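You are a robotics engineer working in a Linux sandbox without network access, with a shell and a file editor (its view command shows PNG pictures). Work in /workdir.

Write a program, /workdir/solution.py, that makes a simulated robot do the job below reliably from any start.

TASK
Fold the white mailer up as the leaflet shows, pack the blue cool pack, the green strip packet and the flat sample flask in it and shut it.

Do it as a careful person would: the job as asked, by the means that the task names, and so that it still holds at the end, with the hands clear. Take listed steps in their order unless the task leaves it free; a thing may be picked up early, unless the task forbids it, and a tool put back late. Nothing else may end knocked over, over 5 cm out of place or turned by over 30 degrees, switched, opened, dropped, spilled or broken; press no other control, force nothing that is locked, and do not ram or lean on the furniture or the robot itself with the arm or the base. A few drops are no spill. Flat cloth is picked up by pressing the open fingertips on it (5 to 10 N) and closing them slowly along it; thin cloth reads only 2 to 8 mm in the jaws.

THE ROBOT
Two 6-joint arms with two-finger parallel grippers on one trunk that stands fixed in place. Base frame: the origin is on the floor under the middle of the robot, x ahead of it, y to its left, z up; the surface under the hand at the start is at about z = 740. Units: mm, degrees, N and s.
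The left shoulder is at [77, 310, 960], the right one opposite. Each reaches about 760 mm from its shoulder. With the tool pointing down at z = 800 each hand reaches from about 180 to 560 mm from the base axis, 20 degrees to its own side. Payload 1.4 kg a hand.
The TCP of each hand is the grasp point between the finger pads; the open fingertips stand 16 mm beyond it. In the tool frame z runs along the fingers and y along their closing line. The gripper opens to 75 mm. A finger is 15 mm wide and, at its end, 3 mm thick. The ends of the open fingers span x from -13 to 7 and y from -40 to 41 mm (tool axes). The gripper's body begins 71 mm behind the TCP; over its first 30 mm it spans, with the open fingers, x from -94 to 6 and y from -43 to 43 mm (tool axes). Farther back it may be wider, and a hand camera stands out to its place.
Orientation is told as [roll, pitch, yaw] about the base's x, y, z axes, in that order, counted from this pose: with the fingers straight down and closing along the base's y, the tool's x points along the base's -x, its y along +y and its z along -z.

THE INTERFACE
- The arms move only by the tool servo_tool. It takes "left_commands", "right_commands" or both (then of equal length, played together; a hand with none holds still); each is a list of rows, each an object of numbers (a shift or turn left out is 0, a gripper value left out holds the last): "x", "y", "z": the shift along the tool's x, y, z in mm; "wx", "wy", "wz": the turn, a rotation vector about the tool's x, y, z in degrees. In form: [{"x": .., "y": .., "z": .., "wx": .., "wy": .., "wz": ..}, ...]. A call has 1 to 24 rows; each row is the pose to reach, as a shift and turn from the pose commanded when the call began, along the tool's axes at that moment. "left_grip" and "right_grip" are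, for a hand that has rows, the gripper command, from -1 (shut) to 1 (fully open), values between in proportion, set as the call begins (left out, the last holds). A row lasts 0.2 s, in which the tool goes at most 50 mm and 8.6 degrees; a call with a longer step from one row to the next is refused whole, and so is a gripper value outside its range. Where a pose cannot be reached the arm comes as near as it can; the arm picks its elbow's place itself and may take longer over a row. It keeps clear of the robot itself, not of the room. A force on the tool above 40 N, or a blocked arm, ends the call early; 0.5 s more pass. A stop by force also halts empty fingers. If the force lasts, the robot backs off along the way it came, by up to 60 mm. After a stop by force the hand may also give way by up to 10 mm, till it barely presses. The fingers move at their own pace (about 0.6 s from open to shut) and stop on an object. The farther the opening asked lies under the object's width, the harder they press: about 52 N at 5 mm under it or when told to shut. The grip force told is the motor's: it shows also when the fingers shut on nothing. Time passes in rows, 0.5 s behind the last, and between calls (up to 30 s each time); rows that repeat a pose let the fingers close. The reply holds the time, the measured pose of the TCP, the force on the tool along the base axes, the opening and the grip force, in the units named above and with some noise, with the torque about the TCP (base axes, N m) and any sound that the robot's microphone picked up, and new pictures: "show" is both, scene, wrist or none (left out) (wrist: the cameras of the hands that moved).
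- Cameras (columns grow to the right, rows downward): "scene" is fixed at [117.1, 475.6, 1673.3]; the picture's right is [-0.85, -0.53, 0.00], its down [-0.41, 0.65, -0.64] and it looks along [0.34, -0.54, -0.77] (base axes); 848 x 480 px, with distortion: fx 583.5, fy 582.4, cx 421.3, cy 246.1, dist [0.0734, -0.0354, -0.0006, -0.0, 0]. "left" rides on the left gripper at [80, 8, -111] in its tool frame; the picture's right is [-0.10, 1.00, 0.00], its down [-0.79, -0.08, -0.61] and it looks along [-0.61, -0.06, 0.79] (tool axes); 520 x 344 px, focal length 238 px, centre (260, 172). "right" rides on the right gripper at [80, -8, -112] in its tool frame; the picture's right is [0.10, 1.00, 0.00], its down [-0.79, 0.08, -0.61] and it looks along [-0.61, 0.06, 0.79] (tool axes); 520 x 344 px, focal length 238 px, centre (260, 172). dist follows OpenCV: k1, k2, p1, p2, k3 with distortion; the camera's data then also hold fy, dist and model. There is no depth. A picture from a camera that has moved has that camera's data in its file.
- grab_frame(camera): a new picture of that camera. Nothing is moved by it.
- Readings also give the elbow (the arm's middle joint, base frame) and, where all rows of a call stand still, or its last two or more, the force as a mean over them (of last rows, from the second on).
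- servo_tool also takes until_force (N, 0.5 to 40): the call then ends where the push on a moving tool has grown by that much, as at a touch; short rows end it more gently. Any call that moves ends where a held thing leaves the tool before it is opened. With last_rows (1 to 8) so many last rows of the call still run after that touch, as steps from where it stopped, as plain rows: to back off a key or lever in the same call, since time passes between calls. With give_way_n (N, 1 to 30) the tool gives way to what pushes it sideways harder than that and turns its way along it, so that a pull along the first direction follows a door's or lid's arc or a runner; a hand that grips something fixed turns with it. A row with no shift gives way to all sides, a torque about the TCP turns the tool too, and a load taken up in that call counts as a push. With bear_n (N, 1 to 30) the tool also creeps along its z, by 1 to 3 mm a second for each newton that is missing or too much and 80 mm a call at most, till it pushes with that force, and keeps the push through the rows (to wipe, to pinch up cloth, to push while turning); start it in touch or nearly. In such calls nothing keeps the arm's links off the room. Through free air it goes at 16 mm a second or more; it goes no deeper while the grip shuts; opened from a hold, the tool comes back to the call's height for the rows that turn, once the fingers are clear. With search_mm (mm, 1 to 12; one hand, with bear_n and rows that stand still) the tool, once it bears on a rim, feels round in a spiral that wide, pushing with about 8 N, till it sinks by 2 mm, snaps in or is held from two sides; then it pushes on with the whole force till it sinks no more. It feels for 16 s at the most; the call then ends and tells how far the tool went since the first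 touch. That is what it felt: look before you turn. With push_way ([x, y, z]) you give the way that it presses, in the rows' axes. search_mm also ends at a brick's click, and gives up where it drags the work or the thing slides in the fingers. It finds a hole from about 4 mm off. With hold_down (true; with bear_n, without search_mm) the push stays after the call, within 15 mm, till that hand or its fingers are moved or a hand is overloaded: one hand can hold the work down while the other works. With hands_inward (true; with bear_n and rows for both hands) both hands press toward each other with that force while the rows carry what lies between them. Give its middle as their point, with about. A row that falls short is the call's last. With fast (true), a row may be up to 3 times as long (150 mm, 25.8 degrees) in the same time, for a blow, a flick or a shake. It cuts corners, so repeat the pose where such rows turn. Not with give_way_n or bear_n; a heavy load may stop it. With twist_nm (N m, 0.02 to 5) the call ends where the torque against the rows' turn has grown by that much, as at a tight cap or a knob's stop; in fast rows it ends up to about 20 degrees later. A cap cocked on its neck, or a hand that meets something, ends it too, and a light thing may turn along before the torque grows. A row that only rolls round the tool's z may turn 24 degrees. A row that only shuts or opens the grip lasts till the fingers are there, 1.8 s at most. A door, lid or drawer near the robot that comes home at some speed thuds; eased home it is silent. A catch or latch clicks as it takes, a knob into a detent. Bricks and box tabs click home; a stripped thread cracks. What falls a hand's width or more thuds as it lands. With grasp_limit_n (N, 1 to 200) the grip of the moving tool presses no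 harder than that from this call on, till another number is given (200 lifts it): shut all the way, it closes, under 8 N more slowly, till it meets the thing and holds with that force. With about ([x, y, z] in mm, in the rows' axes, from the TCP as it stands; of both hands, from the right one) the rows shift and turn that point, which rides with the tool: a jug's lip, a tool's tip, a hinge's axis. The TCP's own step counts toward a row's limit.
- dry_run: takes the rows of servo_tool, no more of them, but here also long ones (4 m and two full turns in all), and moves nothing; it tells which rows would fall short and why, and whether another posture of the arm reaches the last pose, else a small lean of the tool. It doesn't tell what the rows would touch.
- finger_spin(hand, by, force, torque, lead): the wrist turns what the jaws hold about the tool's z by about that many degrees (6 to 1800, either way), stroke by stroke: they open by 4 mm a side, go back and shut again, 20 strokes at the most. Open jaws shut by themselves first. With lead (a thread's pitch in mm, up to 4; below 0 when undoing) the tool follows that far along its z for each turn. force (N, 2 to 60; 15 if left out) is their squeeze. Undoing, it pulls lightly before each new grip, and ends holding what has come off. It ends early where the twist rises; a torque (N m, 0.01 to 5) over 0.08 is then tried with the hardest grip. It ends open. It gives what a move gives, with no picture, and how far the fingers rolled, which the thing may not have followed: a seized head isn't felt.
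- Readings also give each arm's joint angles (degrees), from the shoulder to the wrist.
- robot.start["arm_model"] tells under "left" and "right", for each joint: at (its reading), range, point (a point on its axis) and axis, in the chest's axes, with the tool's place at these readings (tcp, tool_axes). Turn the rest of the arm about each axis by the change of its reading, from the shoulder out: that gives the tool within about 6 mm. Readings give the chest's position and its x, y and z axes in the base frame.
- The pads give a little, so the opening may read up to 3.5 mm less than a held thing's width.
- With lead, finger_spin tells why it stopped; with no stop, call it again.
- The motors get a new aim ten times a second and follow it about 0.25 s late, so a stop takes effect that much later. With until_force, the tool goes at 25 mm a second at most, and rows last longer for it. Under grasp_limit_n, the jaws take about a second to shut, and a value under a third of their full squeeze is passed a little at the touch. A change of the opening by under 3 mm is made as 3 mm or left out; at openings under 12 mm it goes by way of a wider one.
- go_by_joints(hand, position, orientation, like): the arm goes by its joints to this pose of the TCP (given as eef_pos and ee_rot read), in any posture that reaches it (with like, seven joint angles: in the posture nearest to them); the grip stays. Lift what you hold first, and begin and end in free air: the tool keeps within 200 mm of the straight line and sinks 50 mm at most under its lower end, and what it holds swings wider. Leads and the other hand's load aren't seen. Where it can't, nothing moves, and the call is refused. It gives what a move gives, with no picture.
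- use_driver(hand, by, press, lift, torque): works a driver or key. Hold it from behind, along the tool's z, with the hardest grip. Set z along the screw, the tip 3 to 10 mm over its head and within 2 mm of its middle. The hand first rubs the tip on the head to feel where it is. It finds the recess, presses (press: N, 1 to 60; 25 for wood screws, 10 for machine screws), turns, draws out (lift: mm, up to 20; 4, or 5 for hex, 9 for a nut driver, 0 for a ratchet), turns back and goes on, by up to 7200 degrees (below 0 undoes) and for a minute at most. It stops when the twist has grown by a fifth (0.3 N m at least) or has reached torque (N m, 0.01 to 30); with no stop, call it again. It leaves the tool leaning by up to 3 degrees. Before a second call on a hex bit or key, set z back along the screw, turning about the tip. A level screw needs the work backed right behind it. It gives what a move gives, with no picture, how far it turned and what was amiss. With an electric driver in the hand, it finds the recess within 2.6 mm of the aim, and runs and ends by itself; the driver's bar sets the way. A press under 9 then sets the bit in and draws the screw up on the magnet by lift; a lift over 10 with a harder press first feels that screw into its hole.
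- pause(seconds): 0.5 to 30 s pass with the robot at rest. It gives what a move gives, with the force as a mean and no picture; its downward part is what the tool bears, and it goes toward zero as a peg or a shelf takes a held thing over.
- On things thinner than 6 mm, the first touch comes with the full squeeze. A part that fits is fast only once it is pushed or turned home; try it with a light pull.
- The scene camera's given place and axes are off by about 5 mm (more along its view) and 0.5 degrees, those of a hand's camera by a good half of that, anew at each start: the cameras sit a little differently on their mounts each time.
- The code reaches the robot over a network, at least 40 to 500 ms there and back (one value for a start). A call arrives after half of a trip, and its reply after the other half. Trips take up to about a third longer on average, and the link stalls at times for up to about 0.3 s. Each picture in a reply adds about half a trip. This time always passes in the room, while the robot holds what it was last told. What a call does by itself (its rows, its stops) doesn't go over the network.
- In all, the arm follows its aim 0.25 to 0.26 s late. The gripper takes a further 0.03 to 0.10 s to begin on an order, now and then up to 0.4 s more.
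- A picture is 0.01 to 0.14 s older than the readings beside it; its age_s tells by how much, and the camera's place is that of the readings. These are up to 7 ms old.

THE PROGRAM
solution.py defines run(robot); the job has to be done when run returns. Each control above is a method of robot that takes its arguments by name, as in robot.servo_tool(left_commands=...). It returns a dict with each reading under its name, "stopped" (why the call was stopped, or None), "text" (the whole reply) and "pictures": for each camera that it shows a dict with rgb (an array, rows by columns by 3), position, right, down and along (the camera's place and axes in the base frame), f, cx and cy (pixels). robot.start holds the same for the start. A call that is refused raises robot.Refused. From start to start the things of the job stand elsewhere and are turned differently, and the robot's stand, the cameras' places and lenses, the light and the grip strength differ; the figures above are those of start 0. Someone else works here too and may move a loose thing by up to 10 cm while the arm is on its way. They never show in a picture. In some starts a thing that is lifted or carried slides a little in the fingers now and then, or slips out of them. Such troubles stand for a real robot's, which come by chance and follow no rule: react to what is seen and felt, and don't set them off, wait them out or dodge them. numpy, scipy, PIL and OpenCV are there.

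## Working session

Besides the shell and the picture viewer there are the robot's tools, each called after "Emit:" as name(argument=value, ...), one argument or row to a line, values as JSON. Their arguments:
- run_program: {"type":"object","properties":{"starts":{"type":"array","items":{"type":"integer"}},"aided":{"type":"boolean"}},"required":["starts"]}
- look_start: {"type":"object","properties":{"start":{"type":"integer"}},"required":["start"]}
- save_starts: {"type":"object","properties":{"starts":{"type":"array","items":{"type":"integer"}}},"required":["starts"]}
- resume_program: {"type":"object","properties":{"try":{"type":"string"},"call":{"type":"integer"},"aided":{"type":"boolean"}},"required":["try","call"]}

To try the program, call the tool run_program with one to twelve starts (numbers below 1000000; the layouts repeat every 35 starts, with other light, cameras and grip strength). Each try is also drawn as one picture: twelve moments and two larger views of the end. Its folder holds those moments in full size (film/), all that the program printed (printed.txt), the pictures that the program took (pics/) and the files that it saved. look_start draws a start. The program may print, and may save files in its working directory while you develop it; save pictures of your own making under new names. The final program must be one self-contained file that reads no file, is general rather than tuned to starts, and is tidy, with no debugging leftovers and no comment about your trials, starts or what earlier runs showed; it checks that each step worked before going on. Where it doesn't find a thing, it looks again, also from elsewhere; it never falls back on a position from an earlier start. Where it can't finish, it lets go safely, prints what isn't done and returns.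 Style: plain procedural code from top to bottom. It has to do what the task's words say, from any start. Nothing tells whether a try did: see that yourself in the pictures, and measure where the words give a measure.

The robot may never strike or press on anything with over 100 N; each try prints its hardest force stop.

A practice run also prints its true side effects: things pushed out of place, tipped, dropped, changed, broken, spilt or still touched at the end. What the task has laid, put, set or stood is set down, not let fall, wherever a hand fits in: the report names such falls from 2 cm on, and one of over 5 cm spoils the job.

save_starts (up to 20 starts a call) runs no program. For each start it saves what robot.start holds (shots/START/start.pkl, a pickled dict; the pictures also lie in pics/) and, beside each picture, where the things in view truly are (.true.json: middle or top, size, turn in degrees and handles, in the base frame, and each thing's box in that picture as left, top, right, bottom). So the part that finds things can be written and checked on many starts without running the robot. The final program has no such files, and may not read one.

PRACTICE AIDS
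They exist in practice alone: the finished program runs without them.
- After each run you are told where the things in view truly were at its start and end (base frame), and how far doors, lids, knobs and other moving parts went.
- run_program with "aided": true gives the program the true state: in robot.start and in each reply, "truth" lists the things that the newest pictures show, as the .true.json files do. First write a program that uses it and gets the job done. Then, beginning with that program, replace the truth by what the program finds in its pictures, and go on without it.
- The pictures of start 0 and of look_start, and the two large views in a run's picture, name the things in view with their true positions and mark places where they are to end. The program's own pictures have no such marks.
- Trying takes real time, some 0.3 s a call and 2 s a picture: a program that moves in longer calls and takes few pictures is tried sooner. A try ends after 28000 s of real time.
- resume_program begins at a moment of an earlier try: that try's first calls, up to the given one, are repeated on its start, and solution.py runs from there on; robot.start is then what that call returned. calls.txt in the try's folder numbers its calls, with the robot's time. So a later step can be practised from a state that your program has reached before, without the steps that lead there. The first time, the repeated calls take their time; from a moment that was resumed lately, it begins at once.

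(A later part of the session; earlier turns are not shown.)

```bash
cd /workdir/dev && for f in x4 x7 x8 x10; do echo "=== $f"; cat $f.py; done
```

```text
=== x4
def pad_of(R, heading, opening):
    """The tip of the finger whose pad faces a heading."""
    return vec(0, -opening / 2 * np.sign(R[:, 1] @ (cos(heading), sin(heading), 0)), 16)


def landing(w, height=60):
    """From above down to a waypoint, whose force comes only after the touch."""
    return [raised(w, height, 70), raised(w, 10, 30), raised(w, -1, 12), w._replace(step=20)]


def prise(hand, name, x, y, heading, roll, top, squeeze=9, press=17):
    """Lifts a flat panel: one fingertip stands behind its hinge, the other grips its edge, and the hand tips over."""
    axis, inward = vec(*PANELS[name].axis, 0), vec(cos(heading), sin(heading), 0)
    R = leaning(heading, 3, roll)
    foot = vec(x, y, CARD) + inward * 69
    move({hand: landing(box_way(foot, R, (0, 0, -press), pad_of(R, heading + 180, 75)))}, {hand: 75})
    move({}, {hand: 0}, grasp_limit_n=squeeze)
    heel = pad_of(R, heading + 180, width(hand))
    for ts in ((5, 10), (15,), (20,), (25,), (top,)):
        move({hand: [box_way(foot, turn(axis * t) @ R, (0, 0, -press), heel, step=12) for t in ts]})
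    move({hand: [raised(S.aim[hand], 0), raised(S.aim[hand], 60)]}, {hand: 75}, grasp_limit_n=200)


def sweep_back(t, rs):
    T = (3, 45, 70, 90, 110, 125, 155)
    r = np.interp(t, T, (190, 190, *rs, 55))
    x = np.interp(t, T, (-60, -60, -55, -50, -40, -30, -30))
    R = leaning(np.interp(t, T, (0, 0, -10, -25, -30, -30, -30)), np.interp(t, T, (55, 50, 45, 40, 35, 30, 30)), 90)
    at = on_panel('back', x, 54 + r, {'back': t}, -np.interp(t, (30, 90), (22, 6)))
    return box_way(at, R, rx(t) @ vec(0, 0, np.interp(t, (3, 15, 150), (0, 290, 400)) / r), step=30)


def sweep_front(t):
    at = on_panel('front', 15, -54 - np.interp(t, (20, 60), (54, 50)), {'front': t}, -4)
    return box_way(at, leaning(100, np.interp(t, (20, 90, 150), (52, 50, 35)), -90), rx(-t) @ vec(0, 0, np.interp(t, (20, 45, 150), (0, 5.5, 7.5))), step=15)


def run(robot):
    setup(robot)
    D.verbose = False
    survey()
    S.edge = 230
    move({h: [home(h)] for h in NAME})
    slide_to(vec(415, 5, -42), list(PANELS))
    if DRY: S.box = vec(415, 5, -42)
    save('slid')
    D.verbose = True
    rs = [(185, 150, 110, 80), (190, 190, 150, 100)][START // 35 % 2]
    move({RIGHT: [home(RIGHT)]})
    prise(LEFT, 'front', -30, -117, 90, -90, 32, *[(12, 20), (15, 22)][START // 35 % 2])
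    save('front1')
    if not DRY and tfolds()['front'] < 2: return
    R = leaning(90, 55, -90)
    pad = pad_of(R, 90, 25)
    move({LEFT: landing(box_way((0, -22, CARD), leaning(-30, 42, 70), (0, 0, -13))), RIGHT: landing(box_way((25, -126, 1), R, (0, 0, -2), pad))}, {LEFT: 0, RIGHT: 25})
    move({RIGHT: [box_way((25, -114, 1), R, (0, 2, -3), pad, 12)]})
    move({RIGHT: [box_way((25, -102, 1), R, (0, 4, -1), pad, 12)]})
    for ts in ((15, 30), (42, 55)):
        move({RIGHT: [box_way(on_panel('front', 25, -102, {'front': t}, -2), R, rx(-t) @ vec(0, 1, 5), pad, 15) for t in ts]})
    move({RIGHT: [box_way((25, -105, 25), R, point=pad), box_way((25, -140, 45), R, point=pad), box_way((25, -140, 80), leaning(90, 30, -90))], LEFT: [raised(S.aim[LEFT], 0), raised(S.aim[LEFT], 80)]})
    save('front2a')
    press = box_way((20, -98, CARD), leaning(90, 15, -90), step=12)
    under = box_way((-60, 244, 22), leaning(0, 55, 90))
    beside = box_way((-135, 244, 30), leaning(0, 55, 90))
    move({LEFT: [raised(S.aim[LEFT], 40), raised(beside, 70, 70), beside]}, {LEFT: 0})
    move({RIGHT: landing(pushing(press, 0, 0, -7))}, {RIGHT: 0})
    scene()
    move({LEFT: [under]})
    hold = box_way((-30, -5, CARD), leaning(90, 38, 90), step=12)
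    move({RIGHT: [raised(press, 0), raised(press, 50, 30)] + landing(pushing(hold, 0, 0, -13), 50)})
    scene()
    save('under')
    if not DRY and tfolds()['back'] < 3: return
    for ts in ((20, 30, 45), (58, 70, 80, 90), (100, 110, 118)):
        move({LEFT: [sweep_back(t, rs) for t in ts]})
    scene()
    move({LEFT: [pushing(sweep_back(120, rs), 0, -2, -5)]})
    move({RIGHT: [raised(hold, 0), box_way((-10, -90, 85), leaning(90, 42, 70)), box_way((80, -150, 90), leaning(90, 15, 60))]})
    for ts in ((130, 140), (150,), (158,)):
        move({LEFT: [pushing(sweep_back(t, rs), 0, -1, -6.5) for t in ts]})
    scene()
    move({LEFT: [pushing(sweep_back(t, rs), 0, 0, -3) for t in (140, 120)] + [raised(sweep_back(t, rs), 0) for t in (100, 80)] + [box_way((-220, 100, 150), leaning(0, 30, 90))]})
    scene()
    save('back2')
    hold = box_way((-50, 0, CARD), leaning(0, 30, 0), step=12)
    land = box_way((15, -128, 0), sweep_front(20).R if False else leaning(100, 52, -90), step=12)
    move({LEFT: [box_way((-220, -40, 120), leaning(0, 30, 0), step=70), *landing(pushing(hold, 0, 0, -14), 80)], RIGHT: landing(raised(land, 3))})
    for ts in ((20,), (30, 45, 60), (75, 90), (105, 120)):
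        move({RIGHT: [sweep_front(t) for t in ts]})
    scene()
    move({RIGHT: [pushing(sweep_front(122), 0, 3, -7)]})
    move({LEFT: [raised(hold, 0), box_way((-110, 0, 100), leaning(0, 30, 0))]})
    for ts in ((132, 142), (150,), (158,)):
        move({RIGHT: [pushing(sweep_front(t), 0, 1, -8) for t in ts]})
    move({RIGHT: [pushing(sweep_front(t), 0, 0, -3) for t in (140, 120)] + [raised(sweep_front(t), 0) for t in (100, 80)] + [box_way((15, -150, 90), leaning(100, 30, -90))]})
    scene()
    save('front2')
=== x7
def sync():
    if not DRY:
        S.box = tbox(); S.folds.update(tfolds())


def roll_front(t, lift=0, press=5):
    return box_way(on_panel('front', 25, -84, {'front': t}) + (0, 0, lift), leaning(90, 90 - t, -90), (0, 0, -press), step=30)


def push_front(t, force=0):
    R = leaning(90, np.interp(t, (100, 140), (0, 25)), -90)
    at = on_panel('front', 25, -54 - np.interp(t, (110, 150), (42, 50)), {'front': t}, -2)
    return box_way(at, R, rx(-t) @ vec(0, -.3 * (t < 130), 1) * force, pad_of(R, 90, 45), 25)


def sweep_back(t):
    T = (3, 45, 70, 90, 105, 120, 160)
    r = np.interp(t, T, (190, 190, 180, 130, 90, 58, 55))
    x = np.interp(t, T, (-60, -60, -55, -45, -35, -30, -30))
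    R = leaning(np.interp(t, T, (0, 0, -10, -30, -40, -45, -45)), np.interp(t, T, (55, 50, 45, 42, 40, 40, 40)), 90)
    at = on_panel('back', x, 54 + r, {'back': t}, -np.interp(t, (30, 90), (22, 5)))
    return box_way(at, R, rx(t) @ vec(0, 0, np.interp(t, (3, 15, 120, 135), (0, 290, 300, 550)) / r), step=30)


def pinch_way(hand, force=0):
    return box_way((hand * 35, -56, 35), leaning(90 + 90 * hand, 35, 0), (0, 0, -force))


def pinch_front(hand):
    w = pinch_way(hand)
    move({hand: [raised(w, 80, 70), raised(w, 40), w._replace(step=25)]}, {hand: 50})
    move({}, {hand: 0})


def let_go(hand):
    move({hand: [raised(S.aim[hand], 0)]}, {hand: 50}, dwell=1)
    move({hand: [raised(S.aim[hand], 70)]})


def ear_way(name, side, e):
    folds = {**S.folds, (name, side): e}
    y = 84 if name == 'back ear' else -84
    R = leaning(90 + side * 60, 60, -side * 90) if y > 0 else leaning(90 + side * 65, 45, -side * 120)
    return box_way(on_panel((name, side), side * 131, y, folds, -7), R, step=25)


def fold_ears(side):
    for name, y in (('back ear', 100), ('front ear', -95)):
        R = rz(-S.box[2]) @ ear_way(name, side, 0).R
        move({side: [box_way((side * 200, y * .8, 110), R, step=70), box_way((side * 165, y, 45), R), ear_way(name, side, -50)]}, {side: 0})
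        sweep(side, (name, side), lambda e: ear_way(name, side, e), (-50, -15, 20, 55, 85, 115), 6)
        scene()
        w = ear_way(name, side, 80)
        move({side: [raised(w, 0), raised(w._replace(at=w.at - w.R[:, 2] * 90), 20)]})
        if not DRY: S.folds.update(tfolds())


def side_way(side, u, z, lean, cone, opening=0, force=(0, 0), y=0, step=25):
    R = ry(side * lean) @ leaning(90, cone, 0)
    return box_way((side * u, y, z), R, (side * force[0], 0, force[1]), pad_of(R, 90 + 90 * side, -opening), step)


def run(robot):
    setup(robot, ('023_start27', 38))
    sync()
    hold = box_way((20, 62, CARD), leaning(-40, 48, 90), (0, 0, -12))
    R = leaning(90, 55, -90)
    pad = pad_of(R, 90, 30)
    move({LEFT: landing(hold), RIGHT: landing(box_way((25, -128, 1), R, (0, 0, -2), pad))}, {LEFT: 0, RIGHT: 30})
    move({RIGHT: [box_way((25, -114, 1), R, (0, 2, -2), pad, 12), box_way((25, -104, 2), R, (0, 3, -.5), pad, 12)]})
    move({RIGHT: [box_way((25, -98, 22), R, (0, 1.5, 1.5), pad, 12)]})
    move({RIGHT: [box_way((25, -83, 10), R, (0, 2, 0), pad, 12)]})
    move({RIGHT: [roll_front(35)]}, {RIGHT: 0}, dwell=1)
    move({RIGHT: [roll_front(t) for t in (48, 61, 74, 88, 102)]})
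    scene()
    move({RIGHT: [push_front(108, 6)]}, {RIGHT: 45})
    sweep(RIGHT, 'front', push_front, (108, 122, 137, 150, 160, 165, 165), 24)
    scene()
    move({RIGHT: [push_front(t) for t in (150, 130, 110, 90)] + [roll_front(87, press=0)], LEFT: [raised(hold, 0), raised(hold, 60)]})
    save('front2')
    if not DRY and tfolds()['front'] < 70: return
    under = box_way((-60, 244, 22), leaning(0, 55, 90))
    beside = box_way((-135, 244, 30), leaning(0, 55, 90))
    move({LEFT: [raised(beside, 70, 70), beside]}, {RIGHT: 0})
    move({RIGHT: [roll_front(63, 25, 0)]})
    scene()
    move({LEFT: [under]})
    move({RIGHT: [roll_front(83, 0, 0)]})
    hold = box_way((-20, -8, CARD), leaning(90, 34, 90), (0, 0, -14))
    move({RIGHT: [raised(S.aim[RIGHT], 0), raised(S.aim[RIGHT], 60)]}, {RIGHT: 40})
    move({RIGHT: [raised(hold, 90), box_way((-30, 5, 40), leaning(90, 15, 90)), *landing(hold)[1:]]}, {RIGHT: 0})
    save('under')
    for ts in ((20, 30, 45, 58, 70, 80, 90), (100, 110, 120), (130, 140, 150)):
        move({LEFT: [sweep_back(t) for t in ts]})
    scene()
    move({LEFT: [pushing(sweep_back(152), 0, -2.5, -12)]})
    move({RIGHT: [raised(hold, 0), raised(hold, 8), box_way((-30, -45, 70), leaning(90, 40, 90)), box_way((0, -170, 90), leaning(90, 35, 70))]})
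    sweep(LEFT, 'back', sweep_back, (152, 160, 165, 165), 24)
    scene()
    move({LEFT: [raised(sweep_back(t), 0) for t in (155, 140, 120, 100, 80)] + [box_way((-220, 100, 150), leaning(0, 30, 90))]})
    move({LEFT: [box_way((-220, -40, 120), leaning(0, 30, 0), step=70)], RIGHT: [home(RIGHT)]})
    scene()
    save('back2')
    if not DRY and min(tfolds()['front'], tfolds()['back']) < 70: return
    sync()
    pinch_front(LEFT)
    ways = []
    for S.box in poses_between(S.box, vec(410, 0, -90), 5):
        ways.append(pinch_way(LEFT))
    move({LEFT: ways + [pinch_way(LEFT, 8)]})
    scene()
    sync()
    save('turned')
    fold_ears(RIGHT)
    save('right ears')
    let_go(LEFT)
    sync()
    move({LEFT: [box_way((-200, 0, 130), leaning(0, 35, 0))]})
    pinch_front(RIGHT)
    move({RIGHT: [raised(S.aim[RIGHT], 0), pinch_way(RIGHT, 8)]})
    sync()
    fold_ears(LEFT)
    scene()
    save('left ears')
    side = LEFT
    held = S.aim[RIGHT]
    move({RIGHT: [raised(held, 0), raised(held, 25, 15)], LEFT: [side_way(side, 255, 60, 55, 5, y=-25, step=70), side_way(side, 250, 5, 55, 5, y=-25)]})
    scene()
    move({LEFT: [side_way(side, 203, 5, 55, 5, y=-25, step=15)]})
    move({RIGHT: [raised(held, 0, 15), held]})
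    sweep(side, ('outer', side), lambda o: side_way(side, 98 + 100 * cos(o) + 4 * sin(o), 100 * sin(o), 55 - o / 12, 5 + o / 6, y=-25 + o / 4), (3, 20, 40, 60, 78, 93), 5)
    scene()
    save('up')
    sweep(side, ('outer', side), lambda a: side_way(side, 93 - 42 * sin(a), 66 + 42 * cos(a), 45, 22), (5, 25, 45, 65), 7)
    scene()
    save('over')
    move({LEFT: [side_way(side, 55, 84, 45, 25, 62, step=45)._replace(force=felt_force(side))]}, {LEFT: 62}, dwell=1)
    for a in ((51, 68, 27, 30, 56), (57, 45, 13, 32, 45), (72, 30, 4, 32, 29), (88, 26, 0, 32, 12)):
        move({LEFT: [side_way(side, *a, (-2, -2))]}, {LEFT: a[4]})
        scene()
    move({LEFT: [side_way(side, 90, 26, 0, 32, 8, (-3, -8))]}, {LEFT: 0})
    save('squeezed')
    move({LEFT: [side_way(side, 80, 26, 0, 32, 30)]}, {LEFT: 30})
    move({LEFT: [raised(S.aim[LEFT], 90)]})
    scene()
    save('rolled')
=== x8
def sync():
    if not DRY:
        S.box = tbox(); S.folds.update(tfolds())


def roll(t, press=5):
    return box_way(on_panel('front', -25, -84, {'front': t}), rx(90 - t) @ leaning(0, 20, 0), (0, 0, -press), step=40)


def run(robot):
    setup(robot, ('029_start27', 44))
    R = leaning(90, 40, -90)
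    move({RIGHT: [box_way(on_panel('front', 25, -84, {'front': t}), leaning(90, 90 - t, -90)) for t in (75, 50)], LEFT: [S.aim[LEFT], raised(S.aim[LEFT], 0), raised(S.aim[LEFT], 80)]})
    w = S.aim[RIGHT]
    move({RIGHT: [w._replace(at=w.at - w.R[:, 2] * 50), home(RIGHT)]}, {RIGHT: 40})
    sync()
    w = roll(60, 0)
    move({LEFT: [raised(roll(90), 90), w._replace(at=w.at - w.R[:, 2] * 55), w]}, {LEFT: 50})
    rest = 60
    for top, wait in ((135, 0), (135, 12), (147, 0), (147, 8), (160, 0)):
        move({LEFT: [roll(rest)]}, {LEFT: 0}, dwell=1)
        move({LEFT: [roll(t, np.interp(t, (130, 155), (5, 11))) for t in np.linspace(rest, top, 7)[1:]]})
        if wait:
            S.robot.pause(seconds=wait); log('waited', tline())
        rest = 70
        move({LEFT: [roll(t, 2) for t in np.linspace(top, 95, 5)[1:]]})
        move({LEFT: [roll(75, 0)]}, {LEFT: 45}, dwell=1)
    scene()
    save('front2')
=== x10
def sync():
    if not DRY:
        S.box = tbox(); S.folds.update(tfolds())


def roll_front(t, lift=0, press=5):
    return box_way(on_panel('front', 25, -84, {'front': t}) + (0, 0, lift), leaning(90, 90 - t, -90), (0, 0, -press), step=30)


def fork(t):
    T = (0, 25, 50, 75)
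    R = leaning(np.interp(t, T, (-15, -25, -40, -45)), np.interp(t, T, (55, 68, 85, 90)), 90)
    at = on_panel('back', np.interp(t, T, (-60, -60, -55, -50)), np.interp(t, T, (244, 240, 220, 200)), {'back': t}, np.interp(t, T, (20, -12, -4, -2)))
    return box_way(at, rx(t) @ R, rx(t) @ vec(0, 0, np.interp(t, (0, 20), (0, 1.5))), (0, 37.5, 16), step=35)


def roll_back(t, press=0):
    return box_way(on_panel('back', -50, 200, {'back': t}), rx(t - 90) @ leaning(0, 45, 0), (0, 0, -press), step=35)


def pinch_way(hand, force=0):
    return box_way((hand * 35, -56, 35), leaning(90 + 90 * hand, 35, 0), (0, 0, -force))


def pinch_front(hand):
    w = pinch_way(hand)
    move({hand: [raised(w, 80, 70), raised(w, 40), w._replace(step=25)]}, {hand: 50})
    move({}, {hand: 0})


def let_go(hand):
    move({hand: [raised(S.aim[hand], 0)]}, {hand: 50}, dwell=1)
    move({hand: [raised(S.aim[hand], 70)]})


def ear_way(name, side, e):
    folds = {**S.folds, (name, side): e}
    y = 84 if name == 'back ear' else -84
    R = leaning(90 + side * 60, 60, -side * 90) if y > 0 else leaning(90 + side * 65, 45, -side * 120)
    return box_way(on_panel((name, side), side * 131, y, folds, -7), R, step=25)


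def fold_ears(side):
    for name, y in (('back ear', 100), ('front ear', -95)):
        R = rz(-S.box[2]) @ ear_way(name, side, 0).R
        move({side: [box_way((side * 200, y * .8, 110), R, step=70), box_way((side * 165, y, 45), R), ear_way(name, side, -50)]}, {side: 0})
        sweep(side, (name, side), lambda e: ear_way(name, side, e), (-50, -15, 20, 55, 85, 115), 6)
        scene()
        w = ear_way(name, side, 80)
        move({side: [raised(w, 0), raised(w._replace(at=w.at - w.R[:, 2] * 90), 20)]})
        if not DRY: S.folds.update(tfolds())


def side_way(side, u, z, lean, cone, opening=0, force=(0, 0), y=0, step=25):
    R = ry(side * lean) @ leaning(90, cone, 0)
    return box_way((side * u, y, z), R, (side * force[0], 0, force[1]), pad_of(R, 90 + 90 * side, -opening), step)


def run(robot):
    setup(robot, ('030_start27', 70))
    sync()
    w = S.aim[LEFT]
    move({LEFT: [w._replace(at=w.at - w.R[:, 2] * 55), box_way((-150, 0, 110), leaning(0, 30, 30))]})
    w = roll_front(87, 0, 0)
    S.box = vec(450, 0, -47)
    under = fork(0)
    beside = under._replace(at=under.at + rz(S.box[2]) @ vec(-72, 20, 8))
    move({LEFT: [raised(beside, 70, 70)], RIGHT: [raised(w, 70, 70), w]}, {LEFT: 75, RIGHT: 45})
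    move({}, {RIGHT: 0})
    move({RIGHT: [roll_front(87, 0, 0), roll_front(63, 5, 0), roll_front(40, 12, 0)], LEFT: [beside]})
    move({LEFT: [under]})
    scene()
    move({RIGHT: [roll_front(83, 0, 0)]})
    hold = box_way((-5, -7, CARD), leaning(90, 18, -90), (0, 0, -13))
    move({RIGHT: [raised(S.aim[RIGHT], 0), raised(S.aim[RIGHT], 60)]}, {RIGHT: 40})
    move({RIGHT: [box_way((-5, -20, 85), leaning(90, 14, -90), step=70), box_way((-5, -10, 40), leaning(90, 14, -90)), *landing(hold)[1:]]}, {RIGHT: 0})
    save('under')
    if not DRY and tfolds()['back'] < 2: return
    sync()
    move({LEFT: [fork(t) for t in (15, 25, 38, 50)]})
    move({LEFT: [fork(t) for t in (62, 75)] + [roll_back(90)]})
    scene()
    move({}, {LEFT: 0})
    move({LEFT: [roll_back(93, 5)]})
    move({RIGHT: [raised(hold, 0), box_way((5, -15, 60), leaning(90, 18, -90)), box_way((70, -90, 150), leaning(90, 25, -90)), home(RIGHT)]})
    save('pinched')
    for ts in ((100, 108, 116), (124, 132), (139, 145)):
        move({LEFT: [roll_back(t, np.interp(t, (100, 145), (8, 6))) for t in ts]})
    scene()
    S.robot.pause(seconds=12)
    log('waited', tline())
    move({LEFT: [roll_back(t, 2) for t in (135, 120, 105, 90)]})
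    move({}, {LEFT: 50})
    w = S.aim[LEFT]
    move({LEFT: [raised(w._replace(at=w.at - w.R[:, 2] * 110), 0), box_way((-220, -40, 120), leaning(0, 30, 0), step=70)]})
    scene()
    save('back2')
    if not DRY and min(tfolds()['front'], tfolds()['back']) < 70: return
    sync()
    pinch_front(LEFT)
    ways = []
    for S.box in poses_between(S.box, vec(410, 0, -90), 5):
        ways.append(pinch_way(LEFT))
    move({LEFT: ways + [pinch_way(LEFT, 8)]})
    scene()
    sync()
    save('turned')
    fold_ears(RIGHT)
    save('right ears')
    let_go(LEFT)
    sync()
    move({LEFT: [box_way((-200, 0, 130), leaning(0, 35, 0))]})
    pinch_front(RIGHT)
    move({RIGHT: [raised(S.aim[RIGHT], 0), pinch_way(RIGHT, 8)]})
    sync()
    fold_ears(LEFT)
    scene()
    save('left ears')
    side = LEFT
    held = S.aim[RIGHT]
    move({RIGHT: [raised(held, 0), raised(held, 25, 15)], LEFT: [side_way(side, 255, 60, 55, 5, y=-25, step=70), side_way(side, 250, 5, 55, 5, y=-25)]})
    scene()
    move({LEFT: [side_way(side, 203, 5, 55, 5, y=-25, step=15)]})
    move({RIGHT: [raised(held, 0, 15), held]})
    sweep(side, ('outer', side), lambda o: side_way(side, 98 + 100 * cos(o) + 4 * sin(o), 100 * sin(o), 55 - o / 12, 5 + o / 6, y=-25 + o / 4), (3, 20, 40, 60, 78, 93), 5)
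    scene()
    save('up')
    sweep(side, ('outer', side), lambda a: side_way(side, 93 - 42 * sin(a), 66 + 42 * cos(a), 45, 22), (5, 25, 45, 65), 7)
    scene()
    save('over')
    move({LEFT: [side_way(side, 55, 84, 45, 25, 62, step=45)._replace(force=felt_force(side))]}, {LEFT: 62}, dwell=1)
    for a in ((51, 68, 27, 30, 56), (57, 45, 13, 32, 45), (72, 30, 4, 32, 29), (88, 26, 0, 32, 12)):
        move({LEFT: [side_way(side, *a, (-2, -2))]}, {LEFT: a[4]})
        scene()
    move({LEFT: [side_way(side, 90, 26, 0, 32, 8, (-3, -8))]}, {LEFT: 0})
    save('squeezed')
    move({LEFT: [side_way(side, 80, 26, 0, 32, 30)]}, {LEFT: 30})
    move({LEFT: [raised(S.aim[LEFT], 90)]})
    scene()
    save('rolled')
```

```bash
cd /workdir/dev && for f in x12 x15 x16 x21; do echo "=== $f"; cat $f.py; done; echo === x22; sed -n '/^def run/,$p' x22.py
```

```text
=== x12
def sync():
    if not DRY:
        S.box = tbox(); S.folds.update(tfolds())


def pinch_way(hand, x, force=0):
    return box_way((hand * x, -58, 35), rx(4) @ leaning(90 + 90 * hand, 35, 0), (0, 0, -force))


def pinch_front(hand, x):
    w = pinch_way(hand, x)
    move({hand: [raised(w, 80, 70), raised(w, 40), w._replace(step=25)]}, {hand: 50})
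    move({}, {hand: 0})


def let_go(hand):
    move({hand: [raised(S.aim[hand], 0)]}, {hand: 50}, dwell=1)
    move({hand: [raised(S.aim[hand], 70)]})


def lid_way(hand, t, press=0):
    return box_way(on_panel('back', hand * 50, 200, {'back': t}), rx(t - 90) @ leaning(90 + 90 * hand, 45, 0), (0, 0, -press), step=35)


def backed(w, by, step=45):
    return w._replace(at=w.at - w.R[:, 2] * by, force=np.zeros(3), step=step)


def back_ear(side, e):
    at = on_panel(('back ear', side), side * 128, 70, {**S.folds, ('back ear', side): e}, -5)
    return box_way((at[0], at[1], 16), leaning(90 + side * np.interp(e, (0, 60), (75, 60)), 60, -side * 90), step=25)


def front_ear(side, e, opening=60):
    R = leaning(90 + 90 * side, 35, 0)
    at = on_panel(('front ear', side), side * np.interp(e, (30, 90), (138, 127)), -80, {**S.folds, ('front ear', side): e}, -5)
    return box_way(at, R, point=pad_of(R, -90, opening), step=25)


def fold_back_ear(side):
    w = back_ear(side, -50)
    move({side: [raised(backed(w, 80), 60, 70), backed(w, 60), w]}, {side: 0})
    sweep(side, ('back ear', side), lambda e: back_ear(side, e), (-50, -10, 25, 60, 95, 125, 150, 170, 180, 180), 6)
    scene()
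    S.robot.pause(seconds=2)
    w = back_ear(side, 70)
    move({side: [raised(back_ear(side, 130), 0), raised(back_ear(side, 95), 0), w, raised(backed(w, 70), 20)]})
    if not DRY: S.folds.update(tfolds())


def fold_front_ear(side):
    w = front_ear(side, -45)
    move({side: [raised(w, 80, 70), w]}, {side: 60})
    sweep(side, ('front ear', side), lambda e: front_ear(side, e), (-45, -10, 25, 60, 95, 125), 5)
    move({side: [pinch_way(side, 66)]}, {side: 0}, dwell=2)
    move({side: [pinch_way(side, 70)]}, {side: 40})
    move({side: [raised(S.aim[side], 70)]})
    if not DRY: S.folds.update(tfolds())


def leave_lid(hand):
    move({hand: [raised(S.aim[hand], 0)]}, {hand: 60})
    move({hand: [backed(S.aim[hand], 105)]})


def side_way(side, u, z, lean, cone, opening=0, force=(0, 0), y=0, step=25):
    R = ry(side * lean) @ leaning(90, cone, 0)
    return box_way((side * u, y, z), R, (side * force[0], 0, force[1]), pad_of(R, 90 + 90 * side, -opening), step)


def roll_side(side):
    held = S.aim[-side]
    lifted = raised(held, 36, 15)
    lifted = lifted._replace(R=turn(rz(S.box[2]) @ vec(0, -side * 5, 0)) @ held.R)
    move({-side: [raised(held, 0), lifted], side: [side_way(side, 255, 60, 55, 5, y=-20, step=70), side_way(side, 250, 6, 55, 5, y=-20)]}, {side: 0})
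    scene()
    move({side: [side_way(side, 200, 6, 55, 5, y=-20, step=15)]})
    move({-side: [raised(held, 0, 15), held]})
    sweep(side, ('outer', side), lambda o: side_way(side, 98 + 100 * cos(o) + 4 * sin(o), 100 * sin(o), 55 - o / 12, 5 + o / 6, y=-20 + o / 5), (3, 20, 40, 60, 78, 93), 6)
    scene()
    save('up')
    move({side: [side_way(side, 95, 103, 45, 22, 66)._replace(force=felt_force(side))]}, {side: 66}, dwell=1)
    sweep(side, ('outer', side), lambda a: side_way(side, 93 - 42 * sin(a), 66 + 42 * cos(a), np.interp(a, (45, 115), (45, 22)), np.interp(a, (5, 90), (22, 30)), 66), (5, 25, 45, 65, 90, 112), 7)
    scene()
    save('over')
    for a in ((62, 38, 10, 32, 45), (74, 28, 4, 32, 29), (88, 24, 0, 32, 12)):
        move({side: [side_way(side, *a, (1, -2))]}, {side: a[4]})
        scene()
    move({side: [side_way(side, 90, 24, 0, 32, 8, (0, -8))]}, {side: 0}, dwell=2)
    save('squeezed')
    move({side: [side_way(side, 80, 26, 0, 32, 30)]}, {side: 30})
    move({side: [raised(S.aim[side], 90)]})
    scene()
    save('rolled')


def carry(hand, goal, way_of):
    ways = []
    for S.box in poses_between(S.box, goal, 1 + int(abs(wrap(goal[2] - S.box[2])) / 10)):
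        ways.append(way_of(0))
    move({hand: ways[1:] + [way_of(1)]})
    sync()


def run(robot):
    setup(robot, ('034_start27', 91))
    sync()
    carry(LEFT, vec(395, 0, -80), lambda k: lid_way(LEFT, 83, 10 * k))
    save('turned')
    fold_back_ear(RIGHT)
    carry(LEFT, vec(395, 0, -90), lambda k: lid_way(LEFT, 90))
    w = lid_way(RIGHT, 90)
    move({RIGHT: [box_way((230, 30, 190), leaning(175, 50, -30)), backed(w, 105), w]}, {RIGHT: 60})
    move({}, {RIGHT: 0})
    leave_lid(LEFT)
    carry(RIGHT, vec(395, 0, -100), lambda k: lid_way(RIGHT, 83, 10 * k))
    fold_back_ear(LEFT)
    save('back ears')
    carry(RIGHT, vec(400, 0, -90), lambda k: lid_way(RIGHT, 89))
    move({LEFT: [box_way((-200, -20, 120), leaning(0, 35, 0))]})
    leave_lid(RIGHT)
    sync()
    pinch_front(LEFT, 55)
    move({LEFT: [pinch_way(LEFT, 55, 8)]})
    sync()
    fold_front_ear(RIGHT)
    let_go(LEFT)
    sync()
    move({LEFT: [box_way((-200, -40, 130), leaning(0, 35, 0))]})
    pinch_front(RIGHT, 50)
    move({RIGHT: [pinch_way(RIGHT, 50, 8)]})
    sync()
    fold_front_ear(LEFT)
    scene()
    save('ears')
    if not DRY and min(tfolds()[n, LEFT] for n in ('front ear', 'back ear')) < 60: return
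    sync()
    roll_side(LEFT)
=== x15
def sync():
    if not DRY:
        S.box = tbox(); S.folds.update(tfolds())


def pinch_way(hand, x, force=0):
    return box_way((hand * x, -58, 35), rx(4) @ leaning(90 + 90 * hand, 35, 0), (0, 0, -force))


def pinch_front(hand, x):
    w = pinch_way(hand, x)
    move({hand: [raised(w, 80, 70), raised(w, 40), w._replace(step=25)]}, {hand: 50})
    move({}, {hand: 0})


def let_go(hand):
    move({hand: [raised(S.aim[hand], 0)]}, {hand: 50}, dwell=1)
    move({hand: [raised(S.aim[hand], 70)]})


def lid_way(hand, t, press=0):
    return box_way(on_panel('back', hand * 50, 200, {'back': t}), rx(t - 90) @ leaning(90 + 90 * hand, 45, 0), (0, 0, -press), step=35)


def backed(w, by, step=45):
    return w._replace(at=w.at - w.R[:, 2] * by, force=np.zeros(3), step=step)


def back_ear(side, e):
    at = on_panel(('back ear', side), side * 128, 70, {**S.folds, ('back ear', side): e}, -5)
    return box_way((at[0], at[1], 16), leaning(90 + side * np.interp(e, (0, 60), (75, 60)), 60, -side * 90), step=25)


def front_ear(side, e, opening=60):
    R = leaning(90 + 90 * side, 35, 0)
    at = on_panel(('front ear', side), side * np.interp(e, (30, 90), (138, 127)), -80, {**S.folds, ('front ear', side): e}, -5)
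    return box_way(at, R, point=pad_of(R, -90, opening), step=25)


def fold_back_ear(side):
    w = back_ear(side, -50)
    move({side: [raised(backed(w, 80), 60, 70), backed(w, 60), w]}, {side: 0})
    sweep(side, ('back ear', side), lambda e: back_ear(side, e), (-50, -10, 25, 60, 95, 125, 150, 170, 180, 180), 6)
    scene()
    S.robot.pause(seconds=2)
    w = back_ear(side, 70)
    move({side: [raised(back_ear(side, 130), 0), raised(back_ear(side, 95), 0), w, raised(backed(w, 70), 20)]})
    if not DRY: S.folds.update(tfolds())


def fold_front_ear(side):
    w = front_ear(side, -45)
    move({side: [raised(w, 80, 70), w]}, {side: 60})
    sweep(side, ('front ear', side), lambda e: front_ear(side, e), (-45, -10, 25, 60, 95, 125), 5)
    move({side: [pinch_way(side, 66)]}, {side: 0}, dwell=2)
    move({side: [pinch_way(side, 70)]}, {side: 40})
    move({side: [raised(S.aim[side], 70)]})
    if not DRY: S.folds.update(tfolds())


def leave_lid(hand):
    move({hand: [raised(S.aim[hand], 0)]}, {hand: 60})
    move({hand: [backed(S.aim[hand], 105)]})


def side_way(side, u, z, lean, cone, opening=0, force=(0, 0), y=0, step=25):
    R = ry(side * lean) @ leaning(90, cone, 0)
    return box_way((side * u, y, z), R, (side * force[0], 0, force[1]), pad_of(R, 90 + 90 * side, -opening), step)


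def roll_side(side):
    held = S.aim[-side]
    lifted = raised(held, 36, 15)
    lifted = lifted._replace(R=turn(rz(S.box[2]) @ vec(0, -side * 6, 0)) @ held.R)
    move({-side: [raised(held, 0), lifted], side: [side_way(side, 255, 60, 55, 5, y=15, step=70), side_way(side, 250, 6, 55, 5, y=15)]}, {side: 0})
    scene()
    move({side: [side_way(side, 203, 6, 55, 5, y=15, step=15)]})
    move({-side: [raised(held, 0, 15), held]})
    sweep(side, ('outer', side), lambda o: side_way(side, 98 + 100 * cos(o) + 4 * sin(o), 100 * sin(o), 55 - o / 12, 5 + o / 5, y=15 - o / 5), (3, 20, 45, 70, 93), 6)
    scene()
    save('up')
    move({side: [side_way(side, 95, 103, 45, 25, 66, y=-4)._replace(force=felt_force(side))]}, {side: 66}, dwell=1)
    sweep(side, ('outer', side), lambda a: side_way(side, 93 - 42 * sin(a), 66 + 42 * cos(a), np.interp(a, (45, 115), (45, 22)), np.interp(a, (5, 90), (25, 33)), 66, y=-4), (5, 25, 45, 65, 90, 112), 7)
    scene()
    save('over')
    roll_in(side)


def roll_in(side):
    for a in ((62, 38, 10, 35, 45), (74, 26, 0, 35, 32)):
        move({side: [side_way(side, *a, (1, -3))]}, {side: a[4]})
    move({side: [side_way(side, 80, 16, -7, 35, 28)]}, {side: 26})
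    move({side: [side_way(side, 89, 16, -7, 35, 15)]}, {side: 13}, dwell=3)
    move({side: [side_way(side, 89, 16, -7, 35, 15, (0, -5))]}, {side: 0}, grasp_limit_n=7, dwell=1)
    move({side: [side_way(side, 90, 6, -7, 35, 17, (0, -12), step=10)]}, dwell=1)
    save('squeezed')
    move({side: [side_way(side, 82, 16, 0, 35, 28)]}, {side: 30}, grasp_limit_n=200)
    R = rx(8) @ leaning(90 + 90 * side, 5, 0)
    w = box_way((side * 96, -8, 66), R)
    move({side: [side_way(side, 82, 95, 0, 35, 28, step=45), side_way(side, 82, 105, 0, 35, 28, y=-65, step=45), box_way((side * 96, -65, 105), R), *landing(w, 30)[:3]]})
    move({side: [pushing(w, 0, 0, -12)]}, dwell=2)
    move({side: [raised(w, 0), raised(w, 30), box_way((side * 150, -50, 130), leaning(90 + 90 * side, 30, 0))]})
    scene()
    save('rolled')


def carry(hand, goal, way_of):
    ways = []
    for S.box in poses_between(S.box, goal, 1 + int(abs(wrap(goal[2] - S.box[2])) / 10)):
        ways.append(way_of(0))
    move({hand: ways[1:] + [way_of(1)]})
    sync()


def run(robot):
    setup(robot, ('044_start27', 223))
    side = RIGHT
    roll_in(side)
    return
    w = S.aim[LEFT]
    move({LEFT: [raised(w, 0), raised(w, 30), box_way((-150, -50, 130), leaning(0, 30, 0))]})
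    sync()
    carry(RIGHT, vec(400, 0, -88), lambda k: lid_way(RIGHT, 90))
    w = lid_way(LEFT, 90)
    move({LEFT: [backed(w, 105)._replace(at=from_box((-170, 0, 215))), backed(w, 105), w]}, {LEFT: 60})
    move({}, {LEFT: 0})
    leave_lid(RIGHT)
    carry(LEFT, vec(400, 0, -88), lambda k: lid_way(LEFT, 90, 10 * k))
    move({RIGHT: [box_way((240, 0, 190), leaning(180, 45, 0)), view_way(RIGHT, from_box((110, -10, 20)), rz(S.box[2]) @ leaning(150, 40, 0), 270)]}, {RIGHT: 0}, dwell=1)
    doubt_mailer(10, 3)
    look(RIGHT)
    move({LEFT: [lid_way(LEFT, 90, 10)]})
    move({RIGHT: [side_way(RIGHT, 270, 120, 55, 5, y=0, step=70)]})
    roll_side(RIGHT)
=== x16
GAUGE = vec(-2, 9, 0)


def sync():
    if not DRY:
        S.box = tbox() + GAUGE; S.folds.update(tfolds())


def lid_way(hand, t, press=0):
    return box_way(on_panel('back', hand * 50, 200, {'back': t}), rx(t - 90) @ leaning(90 + 90 * hand, 45, 0), (0, 0, -press), step=35)


def backed(w, by, step=45):
    return w._replace(at=w.at - w.R[:, 2] * by, force=np.zeros(3), step=step)


def leave_lid(hand):
    move({hand: [raised(S.aim[hand], 0)]}, {hand: 60})
    move({hand: [backed(S.aim[hand], 105)]})


def carry(hand, goal, way_of):
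    ways = []
    for S.box in poses_between(S.box, goal, 1 + int(abs(wrap(goal[2] - S.box[2])) / 10)):
        ways.append(way_of(0))
    move({hand: ways[1:] + [way_of(1)]})
    sync()


def pack(hand, name, size, floor, tilt):
    t = D.T[name]
    at = vec(*t['centre'][:2], TABLE + 6) + GAUGE
    axis = t['yaw'] + (90 if t['size'][1] > t['size'][0] else 0)
    options = [(lean, way(at, leaning(axis + flip, lean, 0), step=25)) for lean in range(0, 50, 5) for flip in (0, 180)]
    lean, w = next((lean, w) for lean, w in options if reachable(hand, [w, raised(w, 50)]))
    log(name, t['size'], t['yaw'], lean)
    move({hand: [raised(w, 90, 70)._replace(at=w.at + (0, 0, 70)), w]}, {hand: 75})
    move({}, {hand: 0}, grasp_limit_n=12)
    put = box_way((0, tilt * .4, floor + 6 + 3 + size[1] / 2 * sin(tilt)), rx(tilt) @ leaning(90 + 90 * hand, lean, 0), step=20)
    high = backed(put, 75)
    move({hand: [raised(w, 50), box_way((hand * 170, -60, 130), rx(tilt) @ leaning(90 + 90 * hand, 30, 0)), high, put]}, loaded=True)
    scene()
    move({}, {hand: width(hand) + 8}, grasp_limit_n=200)
    move({hand: [high, box_way((hand * 170, -60, 130), rx(tilt) @ leaning(90 + 90 * hand, 30, 0))]})
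    scene()
    log(name, D.T[name]['centre'], D.T[name]['yaw'], D.T[name].get('tilt'))
    sync()


UP = {'back': 90}


def flap_way(hand, f, press=0, lid=0):
    return box_way(on_panel('flap', hand * 45, 250, {**UP, 'lid': lid, 'flap': f}), rx(lid + f) @ leaning(90 + 90 * hand, 30, 0), (0, 0, -press), step=35)


def wing_way(side, e, opening=60):
    R = leaning(90 + 90 * side, 42, 0)
    at = on_panel(('wing', side), side * np.interp(e, (30, 90), (131, 122)), 178, {**UP, ('wing', side): e}, -5)
    return box_way(at, R, point=pad_of(R, 90, opening), step=25)


def fold_wing(side):
    w = wing_way(side, -30)
    move({side: [w._replace(at=w.at + rz(S.box[2]) @ vec(side * 50, 0, 10), step=60), w]}, {side: 60})
    sweep(side, ('wing', side), lambda e: wing_way(side, e), (-30, -5, 25, 60, 95, 125), 5)
    squeeze = box_way((side * 56, 54, 128), leaning(90 + 90 * side, 42, 0), step=25)
    move({side: [squeeze]}, {side: 0}, dwell=8)
    move({side: [squeeze]}, {side: 60})
    move({side: [backed(squeeze, 95)]})
    scene()
    if not DRY: S.folds.update(tfolds())


def tuck_way(hand, lid, f, opening=46, s=42):
    R = rx(np.interp(lid, (0, 60), (5, 24))) @ leaning(90 + 90 * hand, 32, 0)
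    return box_way(on_panel('flap', hand * 10, 221.5 + s, {**UP, 'lid': lid, 'flap': f}, -2), R, point=pad_of(R, 90, opening), step=25)


def backstop(hand, gap=0, force=0):
    return box_way((hand * 55, 62.5 + gap, 30), leaning(90 + 90 * hand, 55, -90 * hand), (0, -force, 0), step=25)


def run(robot):
    setup(robot, ('045_start27', 236))
    sync()
    R = rx(8) @ leaning(180, 5, 0)
    w = box_way((89, -8, 66), R)
    move({LEFT: [lid_way(LEFT, 90)], RIGHT: [box_way((96, -50, 100), R), *landing(w, 30)[:3]]})
    move({RIGHT: [pushing(w, 0, 0, -12)]}, dwell=2)
    move({RIGHT: [raised(w, 0), raised(w, 30), box_way((150, -50, 130), leaning(180, 30, 0)), home(RIGHT)]})
    carry(LEFT, vec(380, 0, -70), lambda k: lid_way(LEFT, 90))
    leave_lid(LEFT)
    sync()
    save('free')
    pack(LEFT, 'blue cool pack', (95, 52, 17), 2.6, 6)
    pack(LEFT, 'green strip packet', (80, 40, 17), 19.6, 10)
    move({LEFT: [home(LEFT)]})
    pack(RIGHT, 'flat sample flask', (90, 42, 20), 36.6, 18)
    save('packed')
    w = lid_way(RIGHT, 90)
    move({RIGHT: [backed(w, 105)._replace(at=from_box((160, -20, 190))), backed(w, 105), w]}, {RIGHT: 60})
    move({}, {RIGHT: 0})
    carry(RIGHT, vec(380, 0, -85), lambda k: lid_way(RIGHT, 90, 10 * k))
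    move({LEFT: [box_way((-230, 60, 190), leaning(0, 42, 0))]})
    fold_wing(LEFT)
    w = flap_way(LEFT, 0)
    move({LEFT: [backed(w, 50), w]})
    move({}, {LEFT: 0})
    leave_lid(RIGHT)
    move({RIGHT: [box_way((195, 54, 170), leaning(180, 42, 0))]})
    carry(LEFT, vec(380, 0, -90), lambda k: flap_way(LEFT, 0, 10 * k))
    fold_wing(RIGHT)
    move({RIGHT: [box_way((200, -40, 170), leaning(180, 42, 0)), home(RIGHT)]})
    save('wings')
    carry(LEFT, vec(420, 0, -60), lambda k: flap_way(LEFT, 0, 6 * k))
    for fs in ((15, 30, 45), (60, 75), (88, 98)):
        move({LEFT: [flap_way(LEFT, f, 6, -f / 8) for f in fs]})
    scene()
    S.robot.pause(seconds=4)
    move({LEFT: [flap_way(LEFT, f, 2) for f in (80, 65, 50)]})
    carry(LEFT, vec(410, 0, -85), lambda k: flap_way(LEFT, 48))
    move({}, {LEFT: 30})
    move({LEFT: [backed(S.aim[LEFT], 60), box_way((-200, 30, 190), leaning(0, 45, 30))]})
    scene()
    save('flap')
=== x21
GAUGE = vec(-2, 9, 0)


def sync():
    if not DRY:
        S.box = tbox() + GAUGE; S.folds.update(tfolds())


def lid_way(hand, t, press=0):
    return box_way(on_panel('back', hand * 50, 200, {'back': t}), rx(t - 90) @ leaning(90 + 90 * hand, 45, 0), (0, 0, -press), step=35)


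def backed(w, by, step=45):
    return w._replace(at=w.at - w.R[:, 2] * by, force=np.zeros(3), step=step)


def leave_lid(hand):
    move({hand: [raised(S.aim[hand], 0)]}, {hand: 60})
    move({hand: [backed(S.aim[hand], 105)]})


def carry(hand, goal, way_of):
    ways = []
    for S.box in poses_between(S.box, goal, 1 + int(abs(wrap(goal[2] - S.box[2])) / 10)):
        ways.append(way_of(0))
    move({hand: ways[1:] + [way_of(1)]})
    sync()


def pack(hand, name, size, floor, tilt):
    t = D.T[name]
    at = vec(*t['centre'][:2], TABLE + 6) + GAUGE
    axis = t['yaw'] + (90 if t['size'][1] > t['size'][0] else 0)
    options = [(lean, way(at, leaning(axis + flip, lean, 0), step=25)) for lean in range(0, 50, 5) for flip in (0, 180)]
    lean, w = next((lean, w) for lean, w in options if reachable(hand, [w, raised(w, 50)]))
    log(name, t['size'], t['yaw'], lean)
    move({hand: [raised(w, 90, 70)._replace(at=w.at + (0, 0, 70)), w]}, {hand: 75})
    move({}, {hand: 0}, grasp_limit_n=12)
    put = box_way((0, tilt * .4, floor + 6 + 3 + size[1] / 2 * sin(tilt)), rx(tilt) @ leaning(90 + 90 * hand, lean, 0), step=20)
    high = backed(put, 75)
    move({hand: [raised(w, 50), box_way((hand * 170, -60, 130), rx(tilt) @ leaning(90 + 90 * hand, 30, 0)), high, put]}, loaded=True)
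    scene()
    move({}, {hand: width(hand) + 8}, grasp_limit_n=200)
    move({hand: [high, box_way((hand * 170, -60, 130), rx(tilt) @ leaning(90 + 90 * hand, 30, 0))]})
    scene()
    log(name, D.T[name]['centre'], D.T[name]['yaw'], D.T[name].get('tilt'))
    sync()


UP = {'back': 90}


def flap_way(hand, f, press=0, lid=0):
    return box_way(on_panel('flap', hand * 45, 250, {**UP, 'lid': lid, 'flap': f}), rx(lid + f) @ leaning(90 + 90 * hand, 30, 0), (0, 0, -press), step=35)


def wing_way(side, e, opening=60):
    R = leaning(90 + 90 * side, 42, 0)
    at = on_panel(('wing', side), side * np.interp(e, (30, 90), (131, 122)), 178, {**UP, ('wing', side): e}, -5)
    return box_way(at, R, point=pad_of(R, 90, opening), step=25)


def fold_wing(side):
    w = wing_way(side, -30)
    move({side: [w._replace(at=w.at + rz(S.box[2]) @ vec(side * 50, 0, 10), step=60), w]}, {side: 60})
    sweep(side, ('wing', side), lambda e: wing_way(side, e), (-30, -5, 25, 60, 95, 125), 5)
    squeeze = box_way((side * 56, 54, 128), leaning(90 + 90 * side, 42, 0), step=25)
    move({side: [squeeze]}, {side: 0}, dwell=8)
    move({side: [squeeze]}, {side: 60})
    move({side: [backed(squeeze, 95)]})
    scene()
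    if not DRY: S.folds.update(tfolds())


def tuck_way(hand, lid, f):
    R = rx(5) @ leaning(90 + 90 * hand, 32, 0)
    return box_way(on_panel('flap', hand * 10, 264.5, {**UP, 'lid': lid, 'flap': f}, -2), R, point=pad_of(R, 90, 50), step=25)


def corner_way(hand, lid):
    L = (15, 40, 60)
    R = rx(np.interp(lid, L, (8, 29, 37))) @ leaning(90 + 90 * hand, 32, 0)
    return box_way(on_panel('lid', hand * 10, np.interp(lid, L, (191, 187, 179)), {**UP, 'lid': lid}, -1.3), R, point=pad_of(R, -90, 50), step=20)


def lid_angle(hand):
    at = to_box(point_now(hand, S.aim[hand].point))
    return atan(54 - at[1], at[2] - 64.3) + 1.5


def top_way(hand, lid, press=0):
    return box_way(on_panel('lid', hand * 62, 195, {**UP, 'lid': lid}, -1.3), rx((lid - 90) / 3) @ leaning(90 + 90 * hand, 55, 0), rx((lid - 90) / 2.5) @ vec(0, 0, -press), (7, 0, 16), 20)


def wall_way(hand, press=0):
    return box_way((hand * 96, -5, 65.6), leaning(90 + 90 * hand, 62, 0), (0, 0, -press), (7, 0, 16))


def bear(hand, w, least, most):
    force = rz(-S.box[2]) @ felt_force(hand)
    down = np.clip(-force[2], least, most)
    move({hand: [pushing(w, 0, np.clip(force[1], -down / 2, down / 2), -down)]})


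def box_view(hand):
    return view_way(hand, from_box((hand * 65, 0, 60)), rz(S.box[2]) @ leaning(90 + 75 * hand, 18, 0), 330)._replace(step=70)


def run(robot):
    setup(robot, ('046_start27', 306))
    sync()
    move({h: [box_view(h)] for h in NAME}, {h: 0 for h in NAME}, dwell=1)
    doubt_mailer(8, 3)
    for h in NAME:
        look(h, {'lid': 8, 'flap': 12})
    start = tuck_way(RIGHT, 0, 30)
    move({RIGHT: [box_way((150, 25, 240), leaning(180, 40, 0), step=70), backed(start, 25), start], LEFT: landing(wall_way(LEFT, 12), 40)}, {LEFT: 0, RIGHT: 50})
    scene()
    for lid, f in ((2, 50), (5, 66), (9, 82), (12, 96), (13, 108), (14, 118)):
        bear(RIGHT, tuck_way(RIGHT, lid, f), 0, 6)
    scene()
    save('caught')
    if not DRY and tfolds()['flap'] < 100: return
    for lid in (18, 25, 32, 39, 46, 52, 58, 62, 62):
        bear(RIGHT, corner_way(RIGHT, lid), 1 + lid / 14, 10)
        log('lid', lid_angle(RIGHT), np.linalg.norm((to_box(point_now(RIGHT, S.aim[RIGHT].point)) - (0, 54, 64.3))[1:]))
    scene()
    save('entered')
    if not DRY and tfolds()['lid'] < 44: return
    w = top_way(LEFT, 50)
    move({LEFT: [wall_way(LEFT), box_way((-115, -5, 140), leaning(0, 58, 0)), raised(w, 15), w, top_way(LEFT, 60, 5)]})
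    move({LEFT: [top_way(LEFT, 70, 7)], RIGHT: [raised(S.aim[RIGHT], 0)]})
    move({LEFT: [top_way(LEFT, 78, 9)]})
    scene()
    save('down')
    move({RIGHT: [backed(S.aim[RIGHT], 70, 20)]}, {RIGHT: 62})
    move({LEFT: [top_way(LEFT, 90, 13)], RIGHT: [box_way((300, 0, 190), leaning(180, 20, 0))]}, dwell=3)
    scene()
    save('pressed')
    S.robot.pause(seconds=5)
    log(tline())
    move({LEFT: [raised(S.aim[LEFT], 0), raised(S.aim[LEFT], 80), way((230, 480, 930), DOWN)]})
    scene()
    S.robot.pause(seconds=3)
    scene()
    save('shut')
=== x22
def run(robot):
    setup(robot, ('051_start27', 341))
    S.box = S.box + (-19, -30, 0)
    S.folds.update(lid=77, flap=100)
    move({h: [box_view(h)] for h in NAME}, {h: 0 for h in NAME}, dwell=1)
    doubt_mailer(8, 3)
    for h in NAME:
        look(h, {'lid': 8})
    w = box_way((5, -38, 65.6), leaning(170, 15, 0))
    for force, wait in ((7, 0), (14, 0), (22, 0), (14, 25)):
        move({RIGHT: [raised(w, 45), raised(w, 20, 20), w._replace(step=12), pushing(w, 0, 0, -force)], LEFT: [way((200, 500, 900), DOWN)]}, dwell=3)
        if wait: S.robot.pause(seconds=wait)
        move({RIGHT: [raised(w, 0), raised(w, 60)]}, dwell=5)
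        scene()
    move({RIGHT: [home(RIGHT)], LEFT: [box_view(LEFT)]})
    look(LEFT, {'lid': 8})
    save('shut')
```

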